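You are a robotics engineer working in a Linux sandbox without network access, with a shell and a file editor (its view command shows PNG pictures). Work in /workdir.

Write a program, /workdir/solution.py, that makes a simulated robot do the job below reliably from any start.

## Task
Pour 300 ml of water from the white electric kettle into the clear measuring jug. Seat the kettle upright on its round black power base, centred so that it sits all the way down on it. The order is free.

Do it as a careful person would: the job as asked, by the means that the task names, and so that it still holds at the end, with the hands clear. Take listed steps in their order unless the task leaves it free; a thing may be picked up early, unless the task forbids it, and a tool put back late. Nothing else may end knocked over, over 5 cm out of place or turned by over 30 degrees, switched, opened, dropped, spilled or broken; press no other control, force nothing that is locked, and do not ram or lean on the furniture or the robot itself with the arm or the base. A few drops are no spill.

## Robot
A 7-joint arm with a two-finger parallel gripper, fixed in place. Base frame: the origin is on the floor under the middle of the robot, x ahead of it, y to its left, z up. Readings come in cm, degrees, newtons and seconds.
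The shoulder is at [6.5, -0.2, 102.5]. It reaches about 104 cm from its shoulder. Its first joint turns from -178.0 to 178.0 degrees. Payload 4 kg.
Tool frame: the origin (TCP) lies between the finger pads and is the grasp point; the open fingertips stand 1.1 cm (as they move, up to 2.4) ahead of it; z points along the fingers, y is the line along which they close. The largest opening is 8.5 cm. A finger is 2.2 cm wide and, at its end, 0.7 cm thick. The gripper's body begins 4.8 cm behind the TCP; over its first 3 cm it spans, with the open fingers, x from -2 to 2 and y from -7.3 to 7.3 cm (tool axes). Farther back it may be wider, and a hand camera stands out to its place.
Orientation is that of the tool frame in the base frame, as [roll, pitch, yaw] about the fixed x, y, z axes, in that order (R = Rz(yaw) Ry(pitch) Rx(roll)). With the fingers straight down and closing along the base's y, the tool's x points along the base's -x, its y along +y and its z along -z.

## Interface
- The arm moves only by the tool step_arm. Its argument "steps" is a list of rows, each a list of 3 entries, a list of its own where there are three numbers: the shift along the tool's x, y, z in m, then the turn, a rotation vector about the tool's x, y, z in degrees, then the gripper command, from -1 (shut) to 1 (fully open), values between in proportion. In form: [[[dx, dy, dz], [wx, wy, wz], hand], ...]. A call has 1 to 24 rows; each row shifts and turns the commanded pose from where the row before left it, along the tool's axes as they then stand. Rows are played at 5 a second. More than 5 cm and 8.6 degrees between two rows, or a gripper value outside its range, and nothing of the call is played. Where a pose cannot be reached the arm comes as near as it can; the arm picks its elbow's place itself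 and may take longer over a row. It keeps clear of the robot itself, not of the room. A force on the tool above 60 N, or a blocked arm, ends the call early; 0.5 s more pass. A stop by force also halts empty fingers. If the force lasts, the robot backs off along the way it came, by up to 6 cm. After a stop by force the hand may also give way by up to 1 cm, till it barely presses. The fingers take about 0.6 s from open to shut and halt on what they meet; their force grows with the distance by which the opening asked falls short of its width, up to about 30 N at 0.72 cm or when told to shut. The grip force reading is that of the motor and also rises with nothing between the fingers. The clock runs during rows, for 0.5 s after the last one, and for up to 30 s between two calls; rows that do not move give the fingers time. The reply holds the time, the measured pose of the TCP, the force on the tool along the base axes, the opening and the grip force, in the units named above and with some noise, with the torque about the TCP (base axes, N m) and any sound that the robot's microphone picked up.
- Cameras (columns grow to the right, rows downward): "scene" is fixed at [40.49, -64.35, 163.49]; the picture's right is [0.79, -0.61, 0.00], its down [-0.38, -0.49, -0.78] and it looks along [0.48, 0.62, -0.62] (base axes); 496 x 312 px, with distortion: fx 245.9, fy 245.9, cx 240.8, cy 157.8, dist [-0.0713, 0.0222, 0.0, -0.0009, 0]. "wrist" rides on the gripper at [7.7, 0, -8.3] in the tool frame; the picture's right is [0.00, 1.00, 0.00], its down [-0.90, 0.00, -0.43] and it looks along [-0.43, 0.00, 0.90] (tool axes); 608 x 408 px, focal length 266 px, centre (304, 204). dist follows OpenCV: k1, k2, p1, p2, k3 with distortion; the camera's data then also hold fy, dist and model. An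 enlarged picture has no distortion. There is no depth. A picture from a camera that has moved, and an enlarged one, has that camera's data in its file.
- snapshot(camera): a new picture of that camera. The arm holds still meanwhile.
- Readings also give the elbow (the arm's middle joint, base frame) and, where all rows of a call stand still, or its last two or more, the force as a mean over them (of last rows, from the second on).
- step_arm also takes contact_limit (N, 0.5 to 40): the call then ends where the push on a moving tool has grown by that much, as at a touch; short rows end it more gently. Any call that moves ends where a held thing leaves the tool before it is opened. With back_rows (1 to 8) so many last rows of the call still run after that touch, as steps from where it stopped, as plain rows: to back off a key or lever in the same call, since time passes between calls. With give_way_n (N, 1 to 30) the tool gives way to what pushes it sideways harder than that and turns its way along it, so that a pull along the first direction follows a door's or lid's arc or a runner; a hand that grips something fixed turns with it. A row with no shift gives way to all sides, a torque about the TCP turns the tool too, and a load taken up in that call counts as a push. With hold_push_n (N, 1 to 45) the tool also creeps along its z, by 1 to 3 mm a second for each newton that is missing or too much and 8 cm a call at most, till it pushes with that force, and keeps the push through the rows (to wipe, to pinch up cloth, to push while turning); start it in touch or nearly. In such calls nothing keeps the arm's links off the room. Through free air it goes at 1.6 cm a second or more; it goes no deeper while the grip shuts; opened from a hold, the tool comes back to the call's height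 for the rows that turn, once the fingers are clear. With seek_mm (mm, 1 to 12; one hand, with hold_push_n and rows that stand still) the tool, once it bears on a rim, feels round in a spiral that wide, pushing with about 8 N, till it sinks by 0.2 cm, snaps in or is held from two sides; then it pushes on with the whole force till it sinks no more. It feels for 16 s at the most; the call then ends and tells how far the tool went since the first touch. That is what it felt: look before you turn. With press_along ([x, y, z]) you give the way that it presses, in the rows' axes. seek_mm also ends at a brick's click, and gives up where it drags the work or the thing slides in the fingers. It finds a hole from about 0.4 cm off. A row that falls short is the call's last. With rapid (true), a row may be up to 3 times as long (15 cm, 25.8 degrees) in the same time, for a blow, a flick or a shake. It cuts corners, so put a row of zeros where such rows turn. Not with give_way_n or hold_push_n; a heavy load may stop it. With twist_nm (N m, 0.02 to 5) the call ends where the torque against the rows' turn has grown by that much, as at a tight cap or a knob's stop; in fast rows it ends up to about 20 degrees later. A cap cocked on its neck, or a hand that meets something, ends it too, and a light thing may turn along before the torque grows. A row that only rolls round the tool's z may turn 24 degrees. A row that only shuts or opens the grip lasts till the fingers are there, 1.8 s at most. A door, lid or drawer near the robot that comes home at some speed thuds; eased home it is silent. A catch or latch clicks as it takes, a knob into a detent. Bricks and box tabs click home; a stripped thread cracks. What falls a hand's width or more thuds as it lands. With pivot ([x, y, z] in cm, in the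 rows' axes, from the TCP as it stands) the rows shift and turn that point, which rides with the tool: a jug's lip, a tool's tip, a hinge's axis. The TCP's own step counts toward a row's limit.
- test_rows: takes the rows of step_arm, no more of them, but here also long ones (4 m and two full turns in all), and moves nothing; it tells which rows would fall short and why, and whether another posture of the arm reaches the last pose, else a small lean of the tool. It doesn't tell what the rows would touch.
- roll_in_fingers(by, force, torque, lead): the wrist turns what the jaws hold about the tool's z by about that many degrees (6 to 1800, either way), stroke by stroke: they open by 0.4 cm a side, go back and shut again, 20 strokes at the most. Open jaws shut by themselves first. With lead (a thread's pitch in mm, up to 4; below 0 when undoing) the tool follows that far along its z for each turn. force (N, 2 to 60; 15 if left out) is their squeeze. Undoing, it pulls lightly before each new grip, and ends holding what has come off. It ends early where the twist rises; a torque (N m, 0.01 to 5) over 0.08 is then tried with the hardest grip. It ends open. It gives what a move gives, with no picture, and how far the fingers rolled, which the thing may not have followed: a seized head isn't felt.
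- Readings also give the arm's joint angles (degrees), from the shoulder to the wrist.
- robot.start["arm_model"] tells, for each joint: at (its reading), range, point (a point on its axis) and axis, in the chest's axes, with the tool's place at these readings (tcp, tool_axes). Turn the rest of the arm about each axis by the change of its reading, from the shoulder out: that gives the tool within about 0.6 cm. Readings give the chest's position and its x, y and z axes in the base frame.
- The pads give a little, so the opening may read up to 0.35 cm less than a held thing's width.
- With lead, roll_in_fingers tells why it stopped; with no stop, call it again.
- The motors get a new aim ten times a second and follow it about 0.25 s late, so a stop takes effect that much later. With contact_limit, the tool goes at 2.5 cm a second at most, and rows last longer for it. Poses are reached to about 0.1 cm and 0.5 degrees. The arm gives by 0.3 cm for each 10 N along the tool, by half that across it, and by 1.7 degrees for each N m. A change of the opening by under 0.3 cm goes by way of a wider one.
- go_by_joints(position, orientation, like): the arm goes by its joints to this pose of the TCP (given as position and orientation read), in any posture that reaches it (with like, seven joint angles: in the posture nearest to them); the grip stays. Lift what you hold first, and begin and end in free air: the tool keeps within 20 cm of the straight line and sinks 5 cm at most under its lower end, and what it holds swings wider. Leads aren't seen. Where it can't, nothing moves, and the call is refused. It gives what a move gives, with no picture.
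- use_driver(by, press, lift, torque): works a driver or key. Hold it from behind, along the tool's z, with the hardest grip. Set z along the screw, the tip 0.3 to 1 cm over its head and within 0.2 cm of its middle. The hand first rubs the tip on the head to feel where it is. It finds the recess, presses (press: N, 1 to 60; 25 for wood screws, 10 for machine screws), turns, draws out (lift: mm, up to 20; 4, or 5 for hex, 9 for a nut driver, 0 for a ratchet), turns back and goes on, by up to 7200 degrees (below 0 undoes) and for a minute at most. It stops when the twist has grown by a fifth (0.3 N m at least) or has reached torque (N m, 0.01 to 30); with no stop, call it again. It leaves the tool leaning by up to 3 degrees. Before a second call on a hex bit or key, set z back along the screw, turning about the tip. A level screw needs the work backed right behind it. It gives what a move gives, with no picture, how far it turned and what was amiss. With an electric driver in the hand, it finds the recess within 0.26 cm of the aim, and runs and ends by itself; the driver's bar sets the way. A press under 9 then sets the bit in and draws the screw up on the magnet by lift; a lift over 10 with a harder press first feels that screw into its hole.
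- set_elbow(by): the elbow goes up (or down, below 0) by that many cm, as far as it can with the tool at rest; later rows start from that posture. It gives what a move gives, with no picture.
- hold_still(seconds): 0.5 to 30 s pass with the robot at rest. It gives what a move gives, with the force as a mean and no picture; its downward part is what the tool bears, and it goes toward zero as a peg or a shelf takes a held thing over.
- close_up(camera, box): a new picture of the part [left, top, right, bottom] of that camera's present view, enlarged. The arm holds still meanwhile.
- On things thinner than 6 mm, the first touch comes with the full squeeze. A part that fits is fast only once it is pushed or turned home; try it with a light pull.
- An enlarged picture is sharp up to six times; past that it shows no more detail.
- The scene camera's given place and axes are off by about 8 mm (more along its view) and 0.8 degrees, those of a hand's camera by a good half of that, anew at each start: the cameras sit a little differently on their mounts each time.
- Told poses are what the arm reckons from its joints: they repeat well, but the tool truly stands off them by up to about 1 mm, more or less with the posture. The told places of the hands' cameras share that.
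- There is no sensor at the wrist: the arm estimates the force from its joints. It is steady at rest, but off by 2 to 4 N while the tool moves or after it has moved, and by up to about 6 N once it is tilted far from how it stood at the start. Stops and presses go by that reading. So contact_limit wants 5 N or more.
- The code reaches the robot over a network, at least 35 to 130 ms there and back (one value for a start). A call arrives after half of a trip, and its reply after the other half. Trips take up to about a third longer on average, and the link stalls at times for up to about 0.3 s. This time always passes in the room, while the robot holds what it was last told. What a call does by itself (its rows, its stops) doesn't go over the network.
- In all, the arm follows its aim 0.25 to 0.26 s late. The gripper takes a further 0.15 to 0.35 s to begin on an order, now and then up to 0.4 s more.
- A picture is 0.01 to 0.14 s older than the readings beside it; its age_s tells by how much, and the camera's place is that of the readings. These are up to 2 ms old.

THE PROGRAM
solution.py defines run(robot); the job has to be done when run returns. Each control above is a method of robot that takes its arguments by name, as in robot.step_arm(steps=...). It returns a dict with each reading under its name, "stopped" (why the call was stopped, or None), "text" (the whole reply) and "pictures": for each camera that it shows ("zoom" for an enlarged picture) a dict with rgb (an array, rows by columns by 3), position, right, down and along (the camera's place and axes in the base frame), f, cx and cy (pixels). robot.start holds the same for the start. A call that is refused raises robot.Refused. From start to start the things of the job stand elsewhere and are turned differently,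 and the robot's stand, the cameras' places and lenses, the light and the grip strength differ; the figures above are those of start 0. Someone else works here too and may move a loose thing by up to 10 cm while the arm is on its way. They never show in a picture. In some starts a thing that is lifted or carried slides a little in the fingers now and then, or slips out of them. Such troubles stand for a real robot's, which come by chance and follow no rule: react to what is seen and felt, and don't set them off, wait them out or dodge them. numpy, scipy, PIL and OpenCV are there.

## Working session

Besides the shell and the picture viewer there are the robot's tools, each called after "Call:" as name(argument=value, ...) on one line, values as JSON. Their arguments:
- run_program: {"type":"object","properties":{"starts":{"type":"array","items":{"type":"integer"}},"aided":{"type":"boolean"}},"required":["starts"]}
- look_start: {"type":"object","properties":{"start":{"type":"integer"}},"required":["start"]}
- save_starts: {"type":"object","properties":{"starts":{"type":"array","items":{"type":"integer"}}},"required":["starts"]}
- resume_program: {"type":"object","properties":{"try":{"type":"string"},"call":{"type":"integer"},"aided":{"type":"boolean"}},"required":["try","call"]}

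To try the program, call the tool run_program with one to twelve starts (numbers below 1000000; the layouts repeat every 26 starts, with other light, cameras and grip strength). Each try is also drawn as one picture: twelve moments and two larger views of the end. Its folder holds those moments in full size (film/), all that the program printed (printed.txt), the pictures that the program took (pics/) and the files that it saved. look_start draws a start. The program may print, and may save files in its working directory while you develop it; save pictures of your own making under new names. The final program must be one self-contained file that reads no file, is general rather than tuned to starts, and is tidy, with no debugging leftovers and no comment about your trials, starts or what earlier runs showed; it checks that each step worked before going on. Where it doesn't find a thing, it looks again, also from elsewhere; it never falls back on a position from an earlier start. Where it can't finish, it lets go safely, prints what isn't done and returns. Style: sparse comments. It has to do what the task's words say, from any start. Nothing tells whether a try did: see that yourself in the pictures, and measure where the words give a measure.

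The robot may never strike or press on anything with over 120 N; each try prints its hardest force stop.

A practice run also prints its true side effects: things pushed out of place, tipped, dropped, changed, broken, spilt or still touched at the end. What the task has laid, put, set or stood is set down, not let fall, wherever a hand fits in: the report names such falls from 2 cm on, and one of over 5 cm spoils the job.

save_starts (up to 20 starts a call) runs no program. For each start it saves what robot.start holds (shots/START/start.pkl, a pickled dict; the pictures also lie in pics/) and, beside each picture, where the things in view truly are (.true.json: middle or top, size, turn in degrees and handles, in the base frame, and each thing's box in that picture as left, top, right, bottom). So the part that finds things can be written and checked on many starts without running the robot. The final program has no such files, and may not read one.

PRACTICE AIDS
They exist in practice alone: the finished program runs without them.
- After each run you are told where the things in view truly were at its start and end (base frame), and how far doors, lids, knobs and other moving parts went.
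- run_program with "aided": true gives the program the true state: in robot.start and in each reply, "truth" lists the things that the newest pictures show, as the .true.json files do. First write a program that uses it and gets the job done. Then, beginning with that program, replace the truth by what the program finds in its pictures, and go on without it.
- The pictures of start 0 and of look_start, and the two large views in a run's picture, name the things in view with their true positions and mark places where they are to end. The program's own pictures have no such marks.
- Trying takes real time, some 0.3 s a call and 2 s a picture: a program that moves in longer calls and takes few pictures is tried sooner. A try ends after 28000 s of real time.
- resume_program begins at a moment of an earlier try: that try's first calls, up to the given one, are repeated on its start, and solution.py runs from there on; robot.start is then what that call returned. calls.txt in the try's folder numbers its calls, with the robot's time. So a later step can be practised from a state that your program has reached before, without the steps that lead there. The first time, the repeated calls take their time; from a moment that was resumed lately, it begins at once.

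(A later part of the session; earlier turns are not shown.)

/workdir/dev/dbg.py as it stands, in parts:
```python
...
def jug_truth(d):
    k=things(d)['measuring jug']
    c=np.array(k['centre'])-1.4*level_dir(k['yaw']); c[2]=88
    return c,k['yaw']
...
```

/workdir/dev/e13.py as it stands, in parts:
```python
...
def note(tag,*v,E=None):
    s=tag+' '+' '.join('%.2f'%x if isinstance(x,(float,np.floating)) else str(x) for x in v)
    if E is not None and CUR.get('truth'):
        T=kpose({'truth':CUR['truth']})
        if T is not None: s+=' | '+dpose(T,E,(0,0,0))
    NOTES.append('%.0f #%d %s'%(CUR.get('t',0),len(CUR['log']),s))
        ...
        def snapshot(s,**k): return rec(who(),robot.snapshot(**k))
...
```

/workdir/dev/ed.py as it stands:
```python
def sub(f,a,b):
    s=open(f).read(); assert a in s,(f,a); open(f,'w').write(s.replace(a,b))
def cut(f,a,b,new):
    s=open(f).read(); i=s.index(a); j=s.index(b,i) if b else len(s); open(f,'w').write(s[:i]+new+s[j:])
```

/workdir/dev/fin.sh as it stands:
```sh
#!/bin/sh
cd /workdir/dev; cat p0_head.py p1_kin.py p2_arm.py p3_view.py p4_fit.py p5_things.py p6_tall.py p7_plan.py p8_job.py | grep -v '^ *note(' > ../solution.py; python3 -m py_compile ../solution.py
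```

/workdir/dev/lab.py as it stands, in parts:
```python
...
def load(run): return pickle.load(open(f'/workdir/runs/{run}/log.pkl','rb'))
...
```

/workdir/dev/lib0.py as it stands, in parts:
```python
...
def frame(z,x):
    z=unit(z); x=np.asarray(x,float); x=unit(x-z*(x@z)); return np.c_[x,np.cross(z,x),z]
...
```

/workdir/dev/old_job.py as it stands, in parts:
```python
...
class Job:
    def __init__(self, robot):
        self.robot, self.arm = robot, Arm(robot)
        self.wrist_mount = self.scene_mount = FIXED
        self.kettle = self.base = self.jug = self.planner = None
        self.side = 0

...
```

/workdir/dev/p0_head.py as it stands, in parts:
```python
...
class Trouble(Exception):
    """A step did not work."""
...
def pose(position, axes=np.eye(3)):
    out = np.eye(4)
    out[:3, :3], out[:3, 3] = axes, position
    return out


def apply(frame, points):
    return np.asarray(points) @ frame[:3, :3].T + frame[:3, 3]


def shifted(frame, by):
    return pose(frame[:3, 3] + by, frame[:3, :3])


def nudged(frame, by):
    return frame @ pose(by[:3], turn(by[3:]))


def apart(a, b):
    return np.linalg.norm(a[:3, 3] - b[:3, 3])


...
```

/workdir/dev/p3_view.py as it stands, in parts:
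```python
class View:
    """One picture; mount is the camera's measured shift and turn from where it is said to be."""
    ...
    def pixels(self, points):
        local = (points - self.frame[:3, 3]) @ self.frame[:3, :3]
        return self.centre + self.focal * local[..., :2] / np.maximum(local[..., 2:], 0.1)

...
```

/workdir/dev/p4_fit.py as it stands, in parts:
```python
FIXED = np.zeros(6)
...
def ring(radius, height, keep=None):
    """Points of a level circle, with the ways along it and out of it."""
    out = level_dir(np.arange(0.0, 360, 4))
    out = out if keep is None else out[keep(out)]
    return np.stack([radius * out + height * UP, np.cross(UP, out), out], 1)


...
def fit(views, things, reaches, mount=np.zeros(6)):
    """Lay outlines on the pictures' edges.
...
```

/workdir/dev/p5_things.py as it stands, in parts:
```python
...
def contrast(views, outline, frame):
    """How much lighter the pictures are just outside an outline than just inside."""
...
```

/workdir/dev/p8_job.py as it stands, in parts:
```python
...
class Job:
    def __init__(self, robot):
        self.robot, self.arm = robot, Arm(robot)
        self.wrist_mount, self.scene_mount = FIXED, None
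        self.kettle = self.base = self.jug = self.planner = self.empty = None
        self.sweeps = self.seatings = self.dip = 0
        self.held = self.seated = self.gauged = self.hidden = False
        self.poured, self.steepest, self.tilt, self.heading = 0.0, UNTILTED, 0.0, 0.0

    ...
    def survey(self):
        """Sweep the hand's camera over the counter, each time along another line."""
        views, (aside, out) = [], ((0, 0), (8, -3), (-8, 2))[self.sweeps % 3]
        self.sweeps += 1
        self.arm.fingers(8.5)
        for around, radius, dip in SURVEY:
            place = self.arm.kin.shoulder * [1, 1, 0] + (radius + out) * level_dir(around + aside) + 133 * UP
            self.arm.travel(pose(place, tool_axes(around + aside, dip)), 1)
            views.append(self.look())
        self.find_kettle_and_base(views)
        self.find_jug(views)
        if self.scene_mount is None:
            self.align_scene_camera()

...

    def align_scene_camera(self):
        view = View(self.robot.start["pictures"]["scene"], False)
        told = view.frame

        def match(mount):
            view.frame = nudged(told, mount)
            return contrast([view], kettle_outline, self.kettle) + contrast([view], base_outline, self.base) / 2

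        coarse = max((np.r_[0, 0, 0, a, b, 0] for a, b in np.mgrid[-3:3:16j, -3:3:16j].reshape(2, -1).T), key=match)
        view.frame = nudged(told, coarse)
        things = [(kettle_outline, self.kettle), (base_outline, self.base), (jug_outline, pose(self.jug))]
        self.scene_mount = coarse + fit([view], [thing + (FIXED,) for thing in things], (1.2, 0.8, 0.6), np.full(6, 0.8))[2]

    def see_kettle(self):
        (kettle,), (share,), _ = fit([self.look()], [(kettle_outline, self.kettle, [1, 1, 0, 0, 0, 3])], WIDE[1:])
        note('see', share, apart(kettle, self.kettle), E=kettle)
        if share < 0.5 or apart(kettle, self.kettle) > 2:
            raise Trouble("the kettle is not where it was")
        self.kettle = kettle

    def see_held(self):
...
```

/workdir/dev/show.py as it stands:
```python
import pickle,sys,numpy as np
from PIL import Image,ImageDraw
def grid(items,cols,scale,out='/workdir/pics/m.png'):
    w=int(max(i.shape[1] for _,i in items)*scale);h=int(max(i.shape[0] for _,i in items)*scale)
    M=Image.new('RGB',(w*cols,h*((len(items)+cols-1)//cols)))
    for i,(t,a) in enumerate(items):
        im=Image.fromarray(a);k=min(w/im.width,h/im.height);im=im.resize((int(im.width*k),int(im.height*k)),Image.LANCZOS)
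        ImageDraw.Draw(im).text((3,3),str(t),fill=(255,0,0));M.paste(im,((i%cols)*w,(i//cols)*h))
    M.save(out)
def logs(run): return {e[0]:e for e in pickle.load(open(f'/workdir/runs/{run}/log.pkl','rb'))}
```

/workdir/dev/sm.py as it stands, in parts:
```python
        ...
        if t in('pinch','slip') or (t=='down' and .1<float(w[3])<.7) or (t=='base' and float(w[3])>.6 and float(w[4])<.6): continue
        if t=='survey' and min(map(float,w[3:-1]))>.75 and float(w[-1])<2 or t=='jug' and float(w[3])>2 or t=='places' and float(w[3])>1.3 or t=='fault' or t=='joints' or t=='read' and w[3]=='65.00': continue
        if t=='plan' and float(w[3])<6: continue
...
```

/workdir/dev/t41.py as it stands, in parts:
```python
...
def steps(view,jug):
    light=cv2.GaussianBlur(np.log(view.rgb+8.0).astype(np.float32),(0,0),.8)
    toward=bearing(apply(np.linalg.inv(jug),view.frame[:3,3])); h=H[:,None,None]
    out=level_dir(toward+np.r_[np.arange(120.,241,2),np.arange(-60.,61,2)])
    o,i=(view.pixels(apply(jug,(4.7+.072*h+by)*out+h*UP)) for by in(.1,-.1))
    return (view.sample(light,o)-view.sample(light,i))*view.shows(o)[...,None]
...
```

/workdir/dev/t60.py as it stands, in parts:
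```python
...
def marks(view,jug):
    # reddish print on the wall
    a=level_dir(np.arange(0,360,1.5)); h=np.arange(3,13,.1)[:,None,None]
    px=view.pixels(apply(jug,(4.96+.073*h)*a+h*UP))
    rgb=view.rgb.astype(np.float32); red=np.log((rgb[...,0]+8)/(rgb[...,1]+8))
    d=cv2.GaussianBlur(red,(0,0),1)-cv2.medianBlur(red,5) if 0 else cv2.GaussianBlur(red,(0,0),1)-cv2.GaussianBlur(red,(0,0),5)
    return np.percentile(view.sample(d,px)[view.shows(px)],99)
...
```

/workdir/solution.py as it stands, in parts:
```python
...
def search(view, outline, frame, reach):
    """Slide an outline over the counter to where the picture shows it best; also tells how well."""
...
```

Call:
run_program(starts=[104,131,134,136,150,153,154,148], aided=true)

```text
start 104: the program ran to its end; ended at 212 s after 141 calls; force stops 0; side effects: none; picture: runs/042_start104/film.png
truly, at the start (base frame, cm): electric kettle middle [36.1, 23.8, 97.8], turned 26.0 degrees; measuring jug middle [41.1, -1.8, 95.2], turned 111.0 degrees; kettle base top [84.4, 7.7, 89.7], turned -79.0 degrees; kettle lid middle [33.6, 22.6, 107.9], turned to -0.0 degrees (shut 0.0, open 82.0); kettle switch middle [42.6, 16.2, 90.2], turned to -0.0 degrees (shut 0.0, open 14.0); teaspoon middle [56.0, 29.5, 88.7], turned -82.0 degrees; tumbler middle [69.2, 30.5, 95.0], turned -90.0 degrees
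truly, at the end (base frame, cm): electric kettle middle [82.5, 5.2, 99.4], turned -122.0 degrees; measuring jug middle [41.1, -1.8, 95.2], turned 111.0 degrees; kettle lid middle [84.1, 7.5, 109.5], turned to -0.0 degrees (shut 0.0, open 82.0); lunch box lid middle [102.1, 0.0, 115.0], turned to -0.0 degrees (shut 0.0, open 105.0); kettle switch middle [73.1, 8.2, 91.8], turned to 0.0 degrees (shut 0.0, open 14.0); lunch box middle [102.4, 0.0, 110.4], turned -93.0 degrees; lid middle [89.0, -19.0, 104.7], turned -90.0 degrees; teacup middle [102.4, 21.0, 111.4], turned -60.0 degrees; kettle base middle [84.4, 7.7, 89.1], turned -79.0 degrees; kettle base plug middle [96.9, -7.0, 97.5], turned -90.0 degrees; kitchen scale middle [71.5, -12.5, 88.9], turned -90.0 degrees; tumbler middle [69.2, 30.5, 95.0], turned -90.0 degrees; glass storage jar middle [89.0, -19.0, 96.2], turned -90.0 degrees; kettle base cord middle [95.7, -2.4, 89.4]; kitchen scale tare button middle [62.9, -18.0, 89.9], slid to -0.0 (shut 0.0, open 0.2); cereal bowl middle [102.4, -22.0, 111.7], turned -90.0 degrees
truly, parts that move: kettle lid turns from 0 (shut) to 82 (open) degrees: -0 at the start, -0 to -0 on the way, -0 at the end; kettle switch turns from 0 (shut) to 14 (open) degrees: -0 at the start, -0 to -0 on the way, 0 at the end; kitchen scale tare button slides from 0 (shut) to 2 (open) mm: -0 at the start, -0 to -0 on the way, -0 at the end; top drawer slides from 0 (shut) to 475 (open) mm: 0 at the start, 0 to 0 on the way, 0 at the end; second drawer slides from 0 (shut) to 475 (open) mm: 0 at the start, 0 to 0 on the way, 0 at the end; lunch box lid turns from 0 (shut) to 105 (open) degrees: -0 at the start, -0 to -0 on the way, -0 at the end; dial turns from 0 (shut) to 355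 (open) degrees: 0 at the start, 0 to 0 on the way, 0 at the end
Done: the jug holds about 304 ml and the kettle is seated on its base.

start 131: the program ran to its end; ended at 195 s after 143 calls; force stops 0; side effects: none; picture: runs/042_start131/film.png
truly, at the start (base frame, cm): electric kettle middle [30.7, 28.4, 97.8], turned 118.0 degrees; measuring jug middle [30.9, 1.5, 95.2], turned 166.0 degrees; kettle base top [68.8, 21.4, 89.7], turned -84.0 degrees; dish cloth middle [40.9, -16.3, 89.4], its own corners [[38.8, -12.6, 88.1], [35.0, -18.3, 88.1], [48.1, -23.5, 88.1], [50.4, -4.9, 88.1]], 30% lying open; kettle lid middle [32.0, 25.9, 107.9], turned to -0.0 degrees (shut 0.0, open 82.0); kitchen scale tare button middle [57.9, -8.0, 89.9], slid to -0.0 (shut 0.0, open 0.2); teapot lid middle [69.4, -22.5, 100.9], turned 0.0 degrees
truly, at the end (base frame, cm): electric kettle middle [67.8, 18.4, 99.4], turned -112.0 degrees; measuring jug middle [30.9, 1.5, 95.2], turned 166.0 degrees; kettle lid middle [68.9, 21.0, 109.5], turned to -0.0 degrees (shut 0.0, open 82.0); kettle switch middle [57.9, 19.8, 91.8], turned to 0.0 degrees (shut 0.0, open 14.0); kettle base middle [68.8, 21.4, 89.1], turned -84.0 degrees; tumbler middle [64.2, 40.5, 95.0], turned -90.0 degrees; kitchen scale middle [66.5, -2.5, 88.9], turned -90.0 degrees; lunch box lid middle [97.1, 10.0, 115.0], turned to -0.0 degrees (shut 0.0, open 105.0); lid middle [84.0, -9.0, 104.7], turned -90.0 degrees; teaspoon middle [51.0, 39.5, 88.7], turned -82.0 degrees; lunch box middle [97.4, 10.0, 110.4], turned -93.0 degrees; kettle base cord middle [84.6, 10.7, 90.6]; teacup middle [97.4, 31.0, 111.4], turned -60.0 degrees; kettle base plug middle [91.9, 3.0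, 97.5], turned -90.0 degrees
truly, parts that move: kettle lid turns from 0 (shut) to 82 (open) degrees: -0 at the start, -0 to -0 on the way, -0 at the end; kitchen scale tare button slides from 0 (shut) to 2 (open) mm: -0 at the start, -0 to -0 on the way, -0 at the end; kettle switch turns from 0 (shut) to 14 (open) degrees: -0 at the start, -0 to -0 on the way, 0 at the end; top drawer slides from 0 (shut) to 475 (open) mm: 0 at the start, 0 to 0 on the way, 0 at the end; lunch box lid turns from 0 (shut) to 105 (open) degrees: -0 at the start, -0 to -0 on the way, -0 at the end
Done: the jug holds about 304 ml and the kettle is seated on its base.

start 134: the program ran to its end; ended at 182 s after 133 calls; force stops 0; side effects: none; picture: runs/042_start134/film.png
truly, at the start (base frame, cm): electric kettle middle [29.4, 39.0, 97.8], turned -88.0 degrees; measuring jug middle [31.0, 3.7, 95.2], turned -57.0 degrees; kettle base top [71.3, 14.3, 89.7], turned -96.0 degrees; kettle lid middle [29.4, 41.8, 107.9], turned to -0.0 degrees (shut 0.0, open 82.0); kettle switch middle [19.9, 36.2, 90.2], turned to -0.0 degrees (shut 0.0, open 14.0); teaspoon middle [51.0, 34.5, 88.7], turned -82.0 degrees
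truly, at the end (base frame, cm): electric kettle middle [69.9, 12.2, 99.4], turned -121.0 degrees; measuring jug middle [31.0, 3.7, 95.2], turned -57.0 degrees; kettle lid middle [71.4, 14.5, 109.5], turned to -0.0 degrees (shut 0.0, open 82.0); kettle switch middle [60.4, 15.0, 91.8], turned to 0.0 degrees (shut 0.0, open 14.0); kettle base middle [71.3, 14.3, 89.1], turned -96.0 degrees; tumbler middle [64.2, 35.5, 95.0], turned -90.0 degrees; lunch box lid middle [97.1, 5.0, 115.0], turned to -0.0 degrees (shut 0.0, open 105.0); kitchen scale middle [66.5, -7.5, 88.9], turned -90.0 degrees; lid middle [84.0, -14.0, 104.7], turned -90.0 degrees; lunch box middle [97.4, 5.0, 110.4], turned -93.0 degrees; teaspoon middle [51.0, 34.5, 88.7], turned -82.0 degrees; teacup middle [97.4, 26.0, 111.4], turned -60.0 degrees; kettle base plug middle [91.9, -2.0, 97.5], turned -90.0 degrees; kettle base cord middle [86.1, 2.5, 89.4]; tumbler middle [64.2, 45.0, 95.0], turned -90.0 degrees
truly, parts that move: kettle lid turns from 0 (shut) to 82 (open) degrees: -0 at the start, -0 to -0 on the way, -0 at the end; kettle switch turns from 0 (shut) to 14 (open) degrees: -0 at the start, -0 to -0 on the way, 0 at the end; kitchen scale tare button slides from 0 (shut) to 2 (open) mm: -0 at the start, -0 to -0 on the way, -0 at the end; lunch box lid turns from 0 (shut) to 105 (open) degrees: -0 at the start, -0 to -0 on the way, -0 at the end; top drawer slides from 0 (shut) to 475 (open) mm: 0 at the start, 0 to 0 on the way, 0 at the end; second drawer slides from 0 (shut) to 475 (open) mm: 0 at the start, 0 to 0 on the way, 0 at the end
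Done: the jug holds about 303 ml and the kettle is seated on its base.

start 136: the program ran to its end; ended at 201 s after 140 calls; force stops 0; side effects: none; picture: runs/042_start136/film.png
truly, at the start (base frame, cm): electric kettle middle [45.3, -3.2, 97.8], turned -142.0 degrees; measuring jug middle [24.2, -19.7, 95.2], turned 1.0 degrees; kettle base top [69.2, -47.9, 89.7], turned -127.0 degrees; kettle lid middle [47.6, -1.5, 107.9], turned to -0.0 degrees (shut 0.0, open 82.0); kettle switch middle [37.5, 2.9, 90.2], turned to -0.0 degrees (shut 0.0, open 14.0)
truly, at the end (base frame, cm): electric kettle middle [66.2, -48.9, 99.4], turned -157.0 degrees; measuring jug middle [24.2, -19.7, 95.2], turned 1.0 degrees; kettle lid middle [68.8, -47.9, 109.5], turned to -0.0 degrees (shut 0.0, open 82.0); lunch box lid middle [72.2, -65.1, 115.0], turned to -0.0 degrees (shut 0.0, open 105.0); lunch box middle [72.4, -65.3, 110.4], turned -138.0 degrees; kettle switch middle [60.3, -40.9, 91.8], turned to 0.0 degrees (shut 0.0, open 14.0); teacup middle [87.3, -50.5, 111.4], turned -105.0 degrees; lid middle [49.5, -69.3, 104.7], turned -135.0 degrees; kettle base plug middle [63.6, -66.4, 97.5], turned -135.0 degrees; kettle base middle [69.2, -47.9, 89.1], turned -127.0 degrees; kitchen scale middle [41.7, -52.3, 88.9], turned -135.0 degrees; cereal bowl middle [56.9, -80.9, 111.7], turned -135.0 degrees; kettle base cord middle [67.1, -62.1, 89.5]; glass storage jar middle [49.5, -69.3, 96.2], turned -135.0 degrees; tumbler middle [70.5, -20.3, 95.0], turned -135.0 degrees; kitchen scale tare button middle [31.8, -50.1, 89.9], slid to -0.0 (shut 0.0, open 0.2)
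truly, parts that move: kettle lid turns from 0 (shut) to 82 (open) degrees: -0 at the start, -0 to -0 on the way, -0 at the end; kettle switch turns from 0 (shut) to 14 (open) degrees: -0 at the start, -0 to -0 on the way, 0 at the end; kitchen scale tare button slides from 0 (shut) to 2 (open) mm: -0 at the start, -0 to -0 on the way, -0 at the end; top drawer slides from 0 (shut) to 475 (open) mm: 0 at the start, 0 to 0 on the way, 0 at the end; lunch box lid turns from 0 (shut) to 105 (open) degrees: -0 at the start, -0 to -0 on the way, -0 at the end; dial turns from 0 (shut) to 355 (open) degrees: 0 at the start, 0 to 0 on the way, 0 at the end
Done: the jug holds about 302 ml and the kettle is seated on its base.

start 150: the program ran to its end; ended at 201 s after 151 calls; force stops 0; side effects: none; picture: runs/042_start150/film.png
truly, at the start (base frame, cm): electric kettle middle [37.0, 25.9, 97.8], turned 175.0 degrees; measuring jug middle [40.2, -3.9, 95.2], turned -174.0 degrees; kettle base top [87.1, 8.5, 90.6], turned 125.0 degrees; kettle lid middle [39.8, 25.6, 107.9], turned to -0.0 degrees (shut 0.0, open 82.0); kettle switch middle [35.4, 35.7, 90.2], turned to -0.0 degrees (shut 0.0, open 14.0); teaspoon middle [56.0, 39.5, 88.7], turned -82.0 degrees
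truly, at the end (base frame, cm): electric kettle middle [85.9, 7.1, 100.0], turned -119.0 degrees; measuring jug middle [40.2, -3.9, 95.2], turned -174.0 degrees; kettle lid middle [87.3, 10.1, 109.9], turned to -0.0 degrees (shut 0.0, open 82.0); lunch box lid middle [102.1, 10.0, 115.0], turned to -0.0 degrees (shut 0.0, open 105.0); lunch box middle [102.4, 10.0, 110.4], turned -93.0 degrees; lid middle [89.0, -9.0, 104.7], turned -90.0 degrees; kettle switch middle [76.3, 9.2, 92.2], turned to 0.0 degrees (shut 0.0, open 14.0); kettle base plug middle [96.9, 3.0, 97.5], turned -89.0 degrees; cereal bowl middle [102.4, -12.0, 111.7], turned -90.0 degrees; teacup middle [102.4, 31.0, 111.4], turned -60.0 degrees; glass storage jar middle [89.0, -9.0, 96.2], turned -90.0 degrees; kettle base middle [87.9, 9.3, 89.5], turned 135.0 degrees; kitchen scale middle [70.2, -3.5, 88.9], turned -90.0 degrees; teapot lid middle [74.4, -22.5, 100.9], turned 0.0 degrees; kitchen scale tare button middle [61.6, -9.0, 89.9], slid to -0.0 (shut 0.0, open 0.2); dial middle [102.4, -27.0, 113.1], turned to 0.0 degrees (shut 0.0, open 355.0)
truly, parts that move: kettle lid turns from 0 (shut) to 82 (open) degrees: -0 at the start, -0 to -0 on the way, -0 at the end; kettle switch turns from 0 (shut) to 14 (open) degrees: -0 at the start, -0 to -0 on the way, 0 at the end; lunch box lid turns from 0 (shut) to 105 (open) degrees: -0 at the start, -0 to -0 on the way, -0 at the end; kitchen scale tare button slides from 0 (shut) to 2 (open) mm: -0 at the start, -0 to -0 on the way, -0 at the end; dial turns from 0 (shut) to 355 (open) degrees: 0 at the start, 0 to 0 on the way, 0 at the end; top drawer slides from 0 (shut) to 475 (open) mm: 0 at the start, 0 to 0 on the way, 0 at the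 end; second drawer slides from 0 (shut) to 475 (open) mm: 0 at the start, 0 to 0 on the way, 0 at the end
Done: the jug holds about 296 ml and the kettle is seated on its base.

start 153: the program ran to its end; ended at 201 s after 139 calls; force stops 0; side effects: none; picture: runs/042_start153/film.png
truly, at the start (base frame, cm): electric kettle middle [58.7, -7.4, 97.8], turned -95.0 degrees; measuring jug middle [36.9, -36.2, 95.2], turned 27.0 degrees; kettle base top [76.2, -50.3, 89.7], turned -129.0 degrees; kettle lid middle [59.0, -4.6, 107.9], turned to -0.0 degrees (shut 0.0, open 82.0); kettle switch middle [48.9, -8.9, 90.2], turned to -0.0 degrees (shut 0.0, open 14.0)
truly, at the end (base frame, cm): electric kettle middle [73.3, -51.2, 99.4], turned -157.0 degrees; measuring jug middle [36.9, -36.2, 95.2], turned 27.0 degrees; kettle lid middle [75.9, -50.2, 109.5], turned to -0.0 degrees (shut 0.0, open 82.0); kettle switch middle [67.3, -43.2, 91.8], turned to 0.0 degrees (shut 0.0, open 14.0); lunch box lid middle [86.4, -72.2, 115.0], turned to -0.0 degrees (shut 0.0, open 105.0); lid middle [63.7, -76.4, 104.7], turned -135.0 degrees; kettle base middle [76.2, -50.3, 89.1], turned -129.0 degrees; lunch box middle [86.6, -72.4, 110.4], turned -138.0 degrees; kitchen scale middle [55.9, -59.4, 88.9], turned -135.0 degrees; kettle base plug middle [77.7, -73.5, 97.5], turned -135.0 degrees; teacup middle [101.4, -57.5, 111.4], turned -105.0 degrees; tumbler middle [84.6, -27.3, 95.0], turned -135.0 degrees; glass storage jar middle [63.7, -76.4, 96.2], turned -135.0 degrees; kettle base cord middle [78.5, -67.6, 89.3]; cereal bowl middle [71.0, -88.0, 111.7], turned -135.0 degrees; teaspoon middle [74.6, -18.7, 88.7], turned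 -127.0 degrees
truly, parts that move: kettle lid turns from 0 (shut) to 82 (open) degrees: -0 at the start, -0 to -0 on the way, -0 at the end; kettle switch turns from 0 (shut) to 14 (open) degrees: -0 at the start, -0 to -0 on the way, 0 at the end; top drawer slides from 0 (shut) to 475 (open) mm: 0 at the start, 0 to 0 on the way, 0 at the end; kitchen scale tare button slides from 0 (shut) to 2 (open) mm: -0 at the start, -0 to -0 on the way, -0 at the end; lunch box lid turns from 0 (shut) to 105 (open) degrees: -0 at the start, -0 to -0 on the way, -0 at the end
Done: the jug holds about 313 ml and the kettle is seated on its base.

start 154: the program ran to its end; ended at 173 s after 129 calls; force stops 0; side effects: none; picture: runs/042_start154/film.png
truly, at the start (base frame, cm): electric kettle middle [32.3, 42.9, 97.8], turned -84.0 degrees; measuring jug middle [36.3, 6.1, 95.2], turned -116.0 degrees; kettle base top [82.5, 26.9, 89.7], turned -174.0 degrees; kettle lid middle [32.1, 45.7, 107.9], turned to -0.0 degrees (shut 0.0, open 82.0); kettle switch middle [22.9, 39.5, 90.2], turned to -0.0 degrees (shut 0.0, open 14.0); teaspoon middle [51.0, 44.5, 88.7], turned -82.0 degrees
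truly, at the end (base frame, cm): electric kettle middle [81.1, 24.0, 99.4], turned -108.0 degrees; measuring jug middle [36.3, 6.1, 95.2], turned -116.0 degrees; kettle lid middle [82.0, 26.6, 109.5], turned to -0.0 degrees (shut 0.0, open 82.0); lunch box lid middle [97.1, 15.0, 115.0], turned to -0.0 degrees (shut 0.0, open 105.0); lunch box middle [97.4, 15.0, 110.4], turned -93.0 degrees; kettle switch middle [71.2, 24.6, 91.8], turned to 0.0 degrees (shut 0.0, open 14.0); teacup middle [97.4, 36.0, 111.4], turned -60.0 degrees; lid middle [84.0, -4.0, 104.7], turned -90.0 degrees; kettle base plug middle [91.9, 8.0, 97.5], turned -90.0 degrees; kettle base middle [82.5, 26.9, 89.1], turned -174.0 degrees; kettle base cord middle [84.8, 11.4, 89.6]; kitchen scale middle [66.5, 2.5, 88.9], turned -90.0 degrees; tumbler middle [64.2, 45.5, 95.0], turned -90.0 degrees; cereal bowl middle [97.4, -7.0, 111.7], turned -90.0 degrees; glass storage jar middle [84.0, -4.0, 96.2], turned -90.0 degrees; funnel middle [97.4, 53.0, 114.5], turned -90.0 degrees
truly, parts that move: kettle lid turns from 0 (shut) to 82 (open) degrees: -0 at the start, -0 to -0 on the way, -0 at the end; kettle switch turns from 0 (shut) to 14 (open) degrees: -0 at the start, -0 to -0 on the way, 0 at the end; kitchen scale tare button slides from 0 (shut) to 2 (open) mm: -0 at the start, -0 to -0 on the way, -0 at the end; dial turns from 0 (shut) to 355 (open) degrees: 0 at the start, 0 to 0 on the way, 0 at the end; lunch box lid turns from 0 (shut) to 105 (open) degrees: -0 at the start, -0 to -0 on the way, -0 at the end; top drawer slides from 0 (shut) to 475 (open) mm: 0 at the start, 0 to 0 on the way, 0 at the end; second drawer slides from 0 (shut) to 475 (open) mm: 0 at the start, 0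 to 0 on the way, 0 at the end
Done: the jug holds about 296 ml and the kettle is seated on its base.

start 148: the program ran to its end; ended at 197 s after 137 calls; force stops 0; side effects: none; picture: runs/042_start148/film.png
truly, at the start (base frame, cm): electric kettle middle [47.0, 24.8, 97.8], turned -90.0 degrees; measuring jug middle [48.0, 3.5, 95.2], turned -90.0 degrees; kettle base top [84.0, 20.0, 89.7], turned -90.0 degrees; kettle lid middle [47.1, 27.6, 107.9], turned to -0.0 degrees (shut 0.0, open 82.0); kettle switch middle [37.3, 22.4, 90.2], turned to -0.0 degrees (shut 0.0, open 14.0)
truly, at the end (base frame, cm): electric kettle middle [82.3, 17.3, 99.4], turned -122.0 degrees; measuring jug middle [48.0, 3.5, 95.2], turned -90.0 degrees; kettle lid middle [83.9, 19.7, 109.5], turned to -0.0 degrees (shut 0.0, open 82.0); kettle switch middle [72.9, 20.4, 91.8], turned to 0.0 degrees (shut 0.0, open 14.0); lunch box lid middle [107.1, 10.0, 115.0], turned to -0.0 degrees (shut 0.0, open 105.0); kettle base middle [84.0, 20.0, 89.1], turned -90.0 degrees; lunch box middle [107.4, 10.0, 110.4], turned -93.0 degrees; lid middle [94.0, -9.0, 104.7], turned -90.0 degrees; tumbler middle [74.2, 40.5, 95.0], turned -90.0 degrees; kitchen scale middle [76.5, -2.5, 88.9], turned -90.0 degrees; teacup middle [107.4, 31.0, 111.4], turned -60.0 degrees; kettle base plug middle [101.9, 3.0, 97.5], turned -90.0 degrees; teaspoon middle [61.0, 39.5, 88.7], turned -82.0 degrees; kettle base cord middle [97.7, 8.2, 89.3]; glass storage jar middle [94.0, -9.0, 96.2], turned -90.0 degrees; tumbler middle [74.2, 50.0, 95.0], turned -90.0 degrees
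truly, parts that move: kettle lid turns from 0 (shut) to 82 (open) degrees: -0 at the start, -0 to -0 on the way, -0 at the end; kettle switch turns from 0 (shut) to 14 (open) degrees: -0 at the start, -0 to -0 on the way, 0 at the end; top drawer slides from 0 (shut) to 475 (open) mm: 0 at the start, 0 to 0 on the way, 0 at the end; kitchen scale tare button slides from 0 (shut) to 2 (open) mm: -0 at the start, -0 to -0 on the way, -0 at the end; second drawer slides from 0 (shut) to 475 (open) mm: 0 at the start, 0 to 0 on the way, 0 at the end; lunch box lid turns from 0 (shut) to 105 (open) degrees: -0 at the start, -0 to -0 on the way, -0 at the end
Done: the jug holds about 301 ml and the kettle is seated on its base.
```

```bash
cd /workdir/dev; python3 sm.py 042 | cut -c1-700; grep -h ' jug ' ../runs/042*/notes.txt; python3 - <<'EOF'
exec(open('lab.py').read())
it=[]
for d in sorted(glob.glob('../runs/042*')):
    L=load(d.split('/')[-1]); e=[e for e in L if e[0].startswith('Zfind_jug')][0]; it.append((d[12:],e[1]['rgb']))
grid(it,4,.55)
EOF
```

```text
104(L0); 65.0:-(0.36@1.74); plan 8.25 8.00 -140.00; 65.0:-(0.40@1.73) 75.0:121~ 80.0:245~ 82.0:304; #30 down 0.90 -11.74 1.10; seated 0.84 -0.00 0.15 -0.02 0.84 | r 1 0 0 s 0.0 0.1 0.1; 
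131(L1); plan 7.10 8.00 -115.00; 75.0:56 80.0:162 84.2:265 85.3:304; seated 0.84 0.16 -0.26 0.09 0.73 | r 1 0 0 s 0.1 0.4 0.2; 
134(L4); #15R; 80.0:150~ 84.7:262 86.0:303; #28 held 0.93 1.38 | r -1 0 -1 s 0.1 0.2 0.3; #28 down 1.20 -3.97 6.90; seated 0.82 0.59 0.44 0.17 1.40 | r 1 1 0 s -0.2 0.5 0.3; 
136(L6); 65.0:-(0.37@1.32) 75.0:-(0.56@1.35) 80.0:163~ 84.1:268~ 85.1:302~; seated 0.86 0.01 -0.01 0.08 1.10 | r 1 0 1 s -0.0 0.3 0.2; 
148(L18); plan 8.68 0.00 -20.00; 80.0:163~ 84.1:265 85.2:301; seated 0.86 0.09 -0.05 0.07 0.95 | r 1 0 0 s -0.0 0.2 0.2; 
150(L20); #13 survey 0.97 0.66 1.89; #19 inspect 3 0.84 87.16 8.53 90.83 6.90 42.81; 75.0:117 80.0:235 80.8:273~ 81.6:296; seated 0.88 0.66 0.70 -0.61 3.37 | r 0 0 0 s -0.0 0.3 0.2; 
153(L23); 65.0:-(0.42@1.35) 75.0:56 80.0:152~ 84.6:271~ 85.5:313; seated 0.84 0.13 0.19 -0.05 1.06 | r 1 0 0 s -0.0 0.1 0.1; 
154(L24); 65.0:-(0.36@1.98); #15R; 75.0:72 80.0:190 82.9:273 83.6:296; seated 0.85 -0.25 0.10 -0.03 0.74 | r 1 0 1 s 0.1 -0.0 0.1; 
44 #15 jug 2.18 1.72 0.75 0.57 0.00
45 #15 jug 2.38 1.55 0.77 0.84 0.30
35 #15 jug 2.32 1.57 0.75 0.78 0.00
36 #15 jug 2.36 1.49 0.73 0.89 0.00
46 #15 jug 2.60 1.80 0.84 0.86 0.30
51 #21 jug 2.39 1.73 0.70 0.83 0.30
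44 #15 jug 2.44 1.64 0.73 0.89 0.00
35 #15 jug 2.39 1.72 0.71 0.82 0.30
```

View /workdir/pics/m.png

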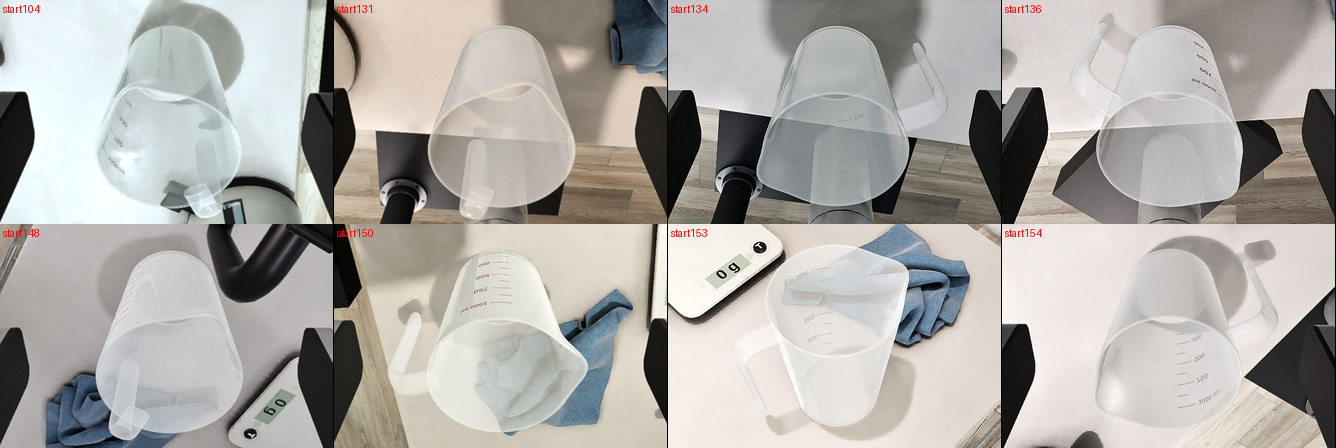

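```bash
cd /workdir/dev; awk 'length>120 && !/^ *note\(/ {print FILENAME":"FNR": "$0}' p[0-8]_*.py; ./fin.sh; python3 -m pyflakes ../solution.py 2>&1 | head; python3 - <<'EOF'
import ast,re
src=open('/workdir/solution.py').read()
for n in ast.walk(ast.parse(src)):
    if isinstance(n,(ast.FunctionDef,ast.ClassDef)) and len(re.findall(r'\b'+n.name+r'\b',src))<2: print('unused',n.name)
for n in ast.parse(src).body:
    if isinstance(n,ast.Assign):
        k=n.targets[0].id
        if len(re.findall(r'\b'+k+r'\b',src))<2: print('unused',k)
for a in set(re.findall(r'self\.(\w+)',src)):
    if len(re.findall(r'\.'+a+r'\b',src))<2 and not re.search(r'def '+a,src): print('attr',a)
print(len(src.split('\n')))
EOF
```

```text
p4_fit.py:56:     return marks[:, 0], pixels + normal * shift[:, None], normal * (weight / slack)[:, None], weight * (np.abs(shift) < 2 * slack)
p4_fit.py:85:     shares = [np.mean(np.concatenate([[0.0]] + [pair[2][3] for pair in pairs if pair[1] == i])) for i in range(len(things))]
p5_things.py:27:     return np.concatenate([ring(8.98, 2.1, lambda out: out @ eye < 8), ring(8.98, 0.1, lambda out: out @ eye > 10)]), True
p5_things.py:71:     along, out = ((view.pixels(apply(frame, marks[:, 0] + 0.05 * marks[:, i])) - view.pixels(points)) @ [1, 1j] for i in (1, 2))
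p5_things.py:73:     flat = cv2.GaussianBlur(view.gray, (0, 0), max(0.8, 0.2 * view.focal / np.linalg.norm(frame[:3, 3] - view.frame[:3, 3])))
p7_plan.py:108:             moves = np.c_[np.maximum.accumulate(steps[:, middle::-1], 1)[:, :0:-1], np.maximum.accumulate(steps[:, middle:], 1)]
p8_job.py:111:         self.scene_mount = coarse + fit([view], [thing + (FIXED,) for thing in things], (1.2, 0.8, 0.6), np.full(6, 0.8))[2]
python3.13: No module named pyflakes
unused run
1046
```

```bash
cd /workdir/dev; python3 - <<'EOF'
exec(open('ed.py').read())
sub('p4_fit.py','''    return marks[:, 0], pixels + normal * shift[:, None], normal * (weight / slack)[:, None], weight * (np.abs(shift) < 2 * slack)''',
'''    met = weight * (np.abs(shift) < 2 * slack)
    return marks[:, 0], pixels + normal * shift[:, None], normal * (weight / slack)[:, None], met''')
sub('p4_fit.py','''    shares = [np.mean(np.concatenate([[0.0]] + [pair[2][3] for pair in pairs if pair[1] == i])) for i in range(len(things))]
''','''    shares = [np.mean(np.concatenate([[0.0]] + [found[3] for _, i, found in pairs if i == thing]))
              for thing in range(len(things))]
''')
sub('p5_things.py','''    return np.concatenate([ring(8.98, 2.1, lambda out: out @ eye < 8), ring(8.98, 0.1, lambda out: out @ eye > 10)]), True''',
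'''    far, near = ring(8.98, 2.1, lambda out: out @ eye < 8), ring(8.98, 0.1, lambda out: out @ eye > 10)
    return np.concatenate([far, near]), True''')
sub('p5_things.py','''    along, out = ((view.pixels(apply(frame, marks[:, 0] + 0.05 * marks[:, i])) - view.pixels(points)) @ [1, 1j] for i in (1, 2))
''','''    along, out = ((view.pixels(apply(frame, marks[:, 0] + 0.05 * marks[:, i])) - view.pixels(points)) @ [1, 1j]
                  for i in (1, 2))
''')
sub('p5_things.py','''max(0.8, 0.2 * view.focal / np.linalg.norm(frame[:3, 3] - view.frame[:3, 3])))''','''max(0.8, 0.2 * view.focal / apart(frame, view.frame)))''')
sub('p7_plan.py','''            moves = np.c_[np.maximum.accumulate(steps[:, middle::-1], 1)[:, :0:-1], np.maximum.accumulate(steps[:, middle:], 1)]
''','''            moves = np.c_[np.maximum.accumulate(steps[:, middle::-1], 1)[:, :0:-1],
                          np.maximum.accumulate(steps[:, middle:], 1)]
''')
cut('p8_job.py','    def align_scene_camera','    def see_kettle','''    def align_scene_camera(self):
        """Measure how it sits from the things that the hand's camera has placed, in its picture that fits best."""
        replies = (self.robot.start, self.robot.snapshot(camera="scene"))
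        views = [View(reply["pictures"]["scene"], False) for reply in replies]
        told = views[0].frame

        def match(trial):
            view, mount = trial
            view.frame = nudged(told, mount)
            return contrast([view], kettle_outline, self.kettle) + contrast([view], base_outline, self.base) / 2

        mounts = [np.r_[0, 0, 0, a, b, 0] for a in np.linspace(-3, 3, 16) for b in np.linspace(-3, 3, 16)]
        view, coarse = max(((view, mount) for view in views for mount in mounts), key=match)
        view.frame = nudged(told, coarse)
        things = [(kettle_outline, self.kettle, FIXED), (base_outline, self.base, FIXED),
                  (jug_outline, pose(self.jug), FIXED)]
        self.scene_mount = coarse + fit([view], things, (1.2, 0.8, 0.6), np.full(6, 0.8))[2]
        note('align', views.index(view), *self.scene_mount)

''')
sub('p8_job.py','''        if self.scene_mount is None:
''','''        if self.empty is None and not self.seatings:
''')
sub('p8_job.py','''        self.wrist_mount, self.scene_mount = FIXED, None''','''        self.wrist_mount = self.scene_mount = FIXED''')
sub('sm.py',"t=='fault'","t=='fault' or t=='align'")
EOF
cat > e17.py <<'EOF'

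FAULT={(30,5):'jug',(36,-7):'base',(31,6):'blind',(45,15):'pour'}
_survey=Job.survey; _glimpse=Job.glimpse; _tilt=Job.tilt_to
def fault(J):
    c=jug_truth(J.robot.start)[0][:2]
    return next((v for k,v in FAULT.items() if np.linalg.norm(c-k)<.8),None)
def survey(J):
    _survey(J); f=fault(J); note('fault',f)
    if J.sweeps>1: return
    if f=='jug': J.jug=J.jug+[6,6,0]
    if f=='jug2': J.jug=J.jug+[0,-3,0]
    if f=='kettle': J.kettle=shifted(J.kettle,[-5,-7,0])
    if f=='kettle2': J.kettle=shifted(J.kettle,[3,2,0])
    if f=='base': J.base=shifted(J.base,[-6,7,0])
    if f=='base2': J.base=shifted(J.base,[2,-9,0])
def glimpse(J):
    v=_glimpse(J)
    if fault(J)=='blind': v.rgb=0*v.rgb+100; v.gray=0*v.gray+100
    return v
def tilt_to(J,t):
    _tilt(J,t)
    if fault(J)=='pour' and J.sweeps==1 and t>79: J.robot.hold_still(seconds=2.5); raise Trouble('fake')
Job.survey=survey; Job.glimpse=glimpse; Job.tilt_to=tilt_to
EOF
./mk.sh dbg.py e13.py e17.py; cat e16.py
```

```text
def AFTER(J):
    A=J.arm; J.robot.hold_still(seconds=1)
    J.read_jug(J.zoom(View(J.robot.snapshot(camera='scene')['pictures']['scene'],False,J.scene_mount),J.jug,7.5,15),J.empty)
    c,yaw=jug_truth(J.robot.start); b=bearing(c-A.kin.shoulder); h=yaw if abs(wrap(yaw-b))<90 else yaw+180
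    side=max((1,-1),key=lambda s:np.linalg.norm(c+6*level_dir(h+90*s)-A.kin.shoulder))
    P=pose(c+5.8*level_dir(h+90*side)+13.3*UP,tool_axes(h,90)); A.fingers(3)
    if not A.travel(hovering(P,A.kin.shoulder),1): return note('dump','no way')
    C=pose(A.kin.shoulder*[1,1,0]+52*level_dir(b)+124*UP,tool_axes(b,90))
    ok=[A.attempt([shifted(P,5*UP),P],cm=1.5)]; A.fingers(0)
    ok.append(A.attempt([shifted(P,12*UP),C],cm=2,degrees=5))
    ok.append(A.attempt([pose(C[:3,3],turn(side*a*level_dir(b))@C[:3,:3]) for a in (40,80,118)],degrees=4)); J.robot.hold_still(seconds=4)
    r=J.robot.snapshot(camera='scene'); note('dump',ok,things(r).get('measuring jug',{}).get('tilt'))
```

Call:
run_program(starts=[160,161,177,178], aided=true)

```text
start 160: the program ran to its end; ended at 319 s after 230 calls; force stops 0; side effects: none; picture: runs/043_start160/film.png
truly, at the start (base frame, cm): electric kettle middle [29.4, 39.0, 97.8], turned -88.0 degrees; measuring jug middle [31.0, 3.7, 95.2], turned -57.0 degrees; kettle base top [71.3, 14.3, 89.7], turned -96.0 degrees; kettle lid middle [29.4, 41.8, 107.9], turned to -0.0 degrees (shut 0.0, open 82.0)
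truly, at the end (base frame, cm): electric kettle middle [69.9, 11.7, 99.4], turned -123.0 degrees; measuring jug middle [31.0, 3.7, 95.2], turned -57.0 degrees; kettle lid middle [71.5, 14.0, 109.5], turned to -0.0 degrees (shut 0.0, open 82.0); kettle switch middle [60.5, 14.9, 91.8], turned to 0.0 degrees (shut 0.0, open 14.0); kettle base middle [71.3, 14.3, 89.1], turned -96.0 degrees; lunch box lid middle [97.1, 5.0, 115.0], turned to -0.0 degrees (shut 0.0, open 105.0); tumbler middle [64.2, 35.5, 95.0], turned -90.0 degrees; lid middle [84.0, -14.0, 104.7], turned -90.0 degrees; kitchen scale middle [66.5, -7.5, 88.9], turned -90.0 degrees; lunch box middle [97.4, 5.0, 110.4], turned -93.0 degrees; teaspoon middle [51.0, 34.5, 88.7], turned -82.0 degrees; teacup middle [97.4, 26.0, 111.4], turned -60.0 degrees; kettle base plug middle [91.9, -2.0, 97.5], turned -90.0 degrees; kettle base cord middle [86.1, 2.5, 89.4]; glass storage jar middle [84.0, -14.0, 96.2], turned -90.0 degrees
truly, parts that move: kettle lid turns from 0 (shut) to 82 (open) degrees: -0 at the start, -0 to -0 on the way, -0 at the end; kitchen scale tare button slides from 0 (shut) to 2 (open) mm: -0 at the start, -0 to -0 on the way, -0 at the end; lunch box lid turns from 0 (shut) to 105 (open) degrees: -0 at the start, -0 to -0 on the way, -0 at the end; kettle switch turns from 0 (shut) to 14 (open) degrees: -0 at the start, -0 to -0 on the way, 0 at the end; top drawer slides from 0 (shut) to 475 (open) mm: 0 at the start, 0 to 0 on the way, 0 at the end; second drawer slides from 0 (shut) to 475 (open) mm: 0 at the start, 0 to 0 on the way, 0 at the end
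Starting over: the scene camera does not show the jug and its level.
Done: the jug holds about 303 ml and the kettle is seated on its base.

start 161: the program ran to its end; ended at 222 s after 149 calls; force stops 0; side effects: none; picture: runs/043_start161/film.png
truly, at the start (base frame, cm): electric kettle middle [33.1, 16.2, 97.8], turned -23.0 degrees; measuring jug middle [37.0, -6.7, 95.2], turned 8.0 degrees; kettle base top [73.2, 17.3, 89.7], turned -87.0 degrees; kettle lid middle [30.5, 17.3, 107.9], turned to -0.0 degrees (shut 0.0, open 82.0); kettle switch middle [31.6, 6.4, 90.2], turned to -0.0 degrees (shut 0.0, open 14.0)
truly, at the end (base frame, cm): electric kettle middle [72.5, 14.3, 99.4], turned -102.0 degrees; measuring jug middle [37.0, -6.7, 95.2], turned 8.0 degrees; kettle lid middle [73.2, 17.0, 109.5], turned to -0.0 degrees (shut 0.0, open 82.0); kettle switch middle [62.6, 14.0, 91.8], turned to 0.0 degrees (shut 0.0, open 14.0); lunch box lid middle [97.1, 5.0, 115.0], turned to -0.0 degrees (shut 0.0, open 105.0); kettle base middle [73.2, 17.3, 89.1], turned -87.0 degrees; lid middle [84.0, -14.0, 104.7], turned -90.0 degrees; lunch box middle [97.4, 5.0, 110.4], turned -93.0 degrees; kitchen scale middle [66.5, -7.5, 88.9], turned -90.0 degrees; tumbler middle [64.2, 35.5, 95.0], turned -90.0 degrees; teacup middle [97.4, 26.0, 111.4], turned -60.0 degrees; kettle base plug middle [91.9, -2.0, 97.5], turned -90.0 degrees; kettle base cord middle [87.1, 5.2, 89.8]; kitchen scale tare button middle [57.9, -13.0, 89.9], slid to -0.0 (shut 0.0, open 0.2); teaspoon middle [51.0, 34.5, 88.7], turned -82.0 degrees; glass storage jar middle [84.0, -14.0, 96.2], turned -90.0 degrees
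truly, parts that move: kettle lid turns from 0 (shut) to 82 (open) degrees: -0 at the start, -0 to -0 on the way, -0 at the end; kettle switch turns from 0 (shut) to 14 (open) degrees: -0 at the start, -0 to -0 on the way, 0 at the end; kitchen scale tare button slides from 0 (shut) to 2 (open) mm: -0 at the start, -0 to -0 on the way, -0 at the end; lunch box lid turns from 0 (shut) to 105 (open) degrees: -0 at the start, -0 to -0 on the way, -0 at the end
Done: the jug holds about 299 ml and the kettle is seated on its base.

start 177: the program ran to its end; ended at 1079 s after 771 calls; force stops 0; side effects: none; picture: runs/043_start177/film.png
truly, at the start (base frame, cm): electric kettle middle [27.9, 34.6, 97.8], turned 93.0 degrees; measuring jug middle [30.2, 7.0, 95.2], turned 112.0 degrees; kettle base top [74.0, 20.0, 89.7], turned -90.0 degrees; kettle lid middle [28.0, 31.8, 107.9], turned to -0.0 degrees (shut 0.0, open 82.0); kettle switch middle [37.5, 37.5, 90.2], turned to -0.0 degrees (shut 0.0, open 14.0); dish cloth middle [40.9, -16.3, 89.4], its own corners [[38.8, -12.6, 88.1], [35.0, -18.3, 88.1], [48.1, -23.5, 88.1], [50.4, -4.9, 88.1]], 30% lying open; kitchen scale tare button middle [57.9, -8.0, 89.9], slid to -0.0 (shut 0.0, open 0.2)
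truly, at the end (base frame, cm): electric kettle middle [72.2, 17.3, 99.4], turned -117.0 degrees; measuring jug middle [30.2, 7.0, 95.2], turned 112.0 degrees; kettle lid middle [73.5, 19.8, 109.5], turned to -0.0 degrees (shut 0.0, open 82.0); kettle switch middle [62.5, 19.5, 91.8], turned to 0.0 degrees (shut 0.0, open 14.0); lunch box lid middle [97.1, 10.0, 115.0], turned to -0.0 degrees (shut 0.0, open 105.0); kettle base middle [74.0, 20.0, 89.1], turned -90.0 degrees; lid middle [84.0, -9.0, 104.7], turned -90.0 degrees; lunch box middle [97.4, 10.0, 110.4], turned -93.0 degrees; tumbler middle [64.2, 40.5, 95.0], turned -90.0 degrees; kitchen scale middle [66.5, -2.5, 88.9], turned -90.0 degrees; teacup middle [97.4, 31.0, 111.4], turned -60.0 degrees; kettle base plug middle [91.9, 3.0, 97.5], turned -90.0 degrees; kitchen scale tare button middle [57.9, -8.0, 89.9], slid to -0.0 (shut 0.0, open 0.2); teaspoon middle [51.0, 39.5, 88.7], turned -82.0 degrees; kettle base cord middle [87.7, 8.2, 89.3]; glass storage jar middle [84.0, -9.0, 96.2], turned -90.0 degrees
truly, parts that move: kettle lid turns from 0 (shut) to 82 (open) degrees: -0 at the start, -0 to -0 on the way, -0 at the end; kettle switch turns from 0 (shut) to 14 (open) degrees: -0 at the start, -0 to -0 on the way, 0 at the end; kitchen scale tare button slides from 0 (shut) to 2 (open) mm: -0 at the start, -0 to -0 on the way, -0 at the end; top drawer slides from 0 (shut) to 475 (open) mm: 0 at the start, 0 to 0 on the way, 0 at the end; lunch box lid turns from 0 (shut) to 105 (open) degrees: -0 at the start, -0 to -0 on the way, -0 at the end
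Starting over: the scene camera does not show the jug and its level.
Starting over: the scene camera does not show the jug and its level.
Starting over: the scene camera does not show the jug and its level.
Starting over: the scene camera does not show the jug and its level.
Starting over: the scene camera does not show the jug and its level.
Starting over: the scene camera does not show the jug and its level.
Not done: the jug holds about 381 ml.

start 178: the program ran to its end; ended at 322 s after 242 calls; force stops 0; side effects: none; picture: runs/043_start178/film.png
truly, at the start (base frame, cm): electric kettle middle [34.4, 44.5, 97.8], turned -9.0 degrees; measuring jug middle [44.8, 13.6, 95.2], turned -98.0 degrees; kettle base top [80.2, 30.3, 89.7], turned -160.0 degrees; dish cloth middle [40.9, -6.3, 89.4], its own corners [[38.8, -2.6, 88.1], [35.0, -8.3, 88.1], [48.1, -13.5, 88.1], [50.4, 5.1, 88.1]], 30% lying open; kitchen scale tare button middle [57.9, 2.0, 89.9], slid to -0.0 (shut 0.0, open 0.2); teapot lid middle [69.4, -12.5, 100.9], turned 0.0 degrees; teapot middle [69.0, -12.5, 93.9], turned 0.0 degrees
truly, at the end (base frame, cm): electric kettle middle [79.0, 27.5, 99.4], turned -113.0 degrees; measuring jug middle [44.8, 13.6, 95.2], turned -98.0 degrees; kettle lid middle [80.1, 30.1, 109.5], turned to -0.0 degrees (shut 0.0, open 82.0); lunch box lid middle [97.1, 20.0, 115.0], turned to -0.0 degrees (shut 0.0, open 105.0); lunch box middle [97.4, 20.0, 110.4], turned -93.0 degrees; kettle switch middle [69.1, 29.0, 91.8], turned to 0.0 degrees (shut 0.0, open 14.0); lid middle [84.0, 1.0, 104.7], turned -90.0 degrees; teacup middle [97.4, 41.0, 111.4], turned -60.0 degrees; kettle base plug middle [91.9, 13.0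, 97.5], turned -90.0 degrees; kettle base middle [80.2, 30.3, 89.1], turned -160.0 degrees; kitchen scale middle [66.5, 7.5, 88.9], turned -90.0 degrees; kettle base cord middle [85.2, 15.0, 89.4]; tumbler middle [64.2, 50.5, 95.0], turned -90.0 degrees; glass storage jar middle [84.0, 1.0, 96.2], turned -90.0 degrees; cereal bowl middle [97.4, -2.0, 111.7], turned -90.0 degrees; kitchen scale tare button middle [57.9, 2.0, 89.9], slid to -0.0 (shut 0.0, open 0.2)
truly, parts that move: kitchen scale tare button slides from 0 (shut) to 2 (open) mm: -0 at the start, -0 to -0 on the way, -0 at the end; kettle lid turns from 0 (shut) to 82 (open) degrees: -0 at the start, -0 to -0 on the way, -0 at the end; kettle switch turns from 0 (shut) to 14 (open) degrees: -0 at the start, -0 to -0 on the way, 0 at the end; top drawer slides from 0 (shut) to 475 (open) mm: 0 at the start, 0 to 0 on the way, 0 at the end; second drawer slides from 0 (shut) to 475 (open) mm: 0 at the start, 0 to 0 on the way, 0 at the end; lunch box lid turns from 0 (shut) to 105 (open) degrees: -0 at the start, -0 to -0 on the way, -0 at the end; dial turns from 0 (shut) to 355 (open) degrees: 0 at the start, 0 to 0 on the way, 0 at the end
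Starting over: fake.
Done: the jug holds about 314 ml and the kettle is seated on its base.
```

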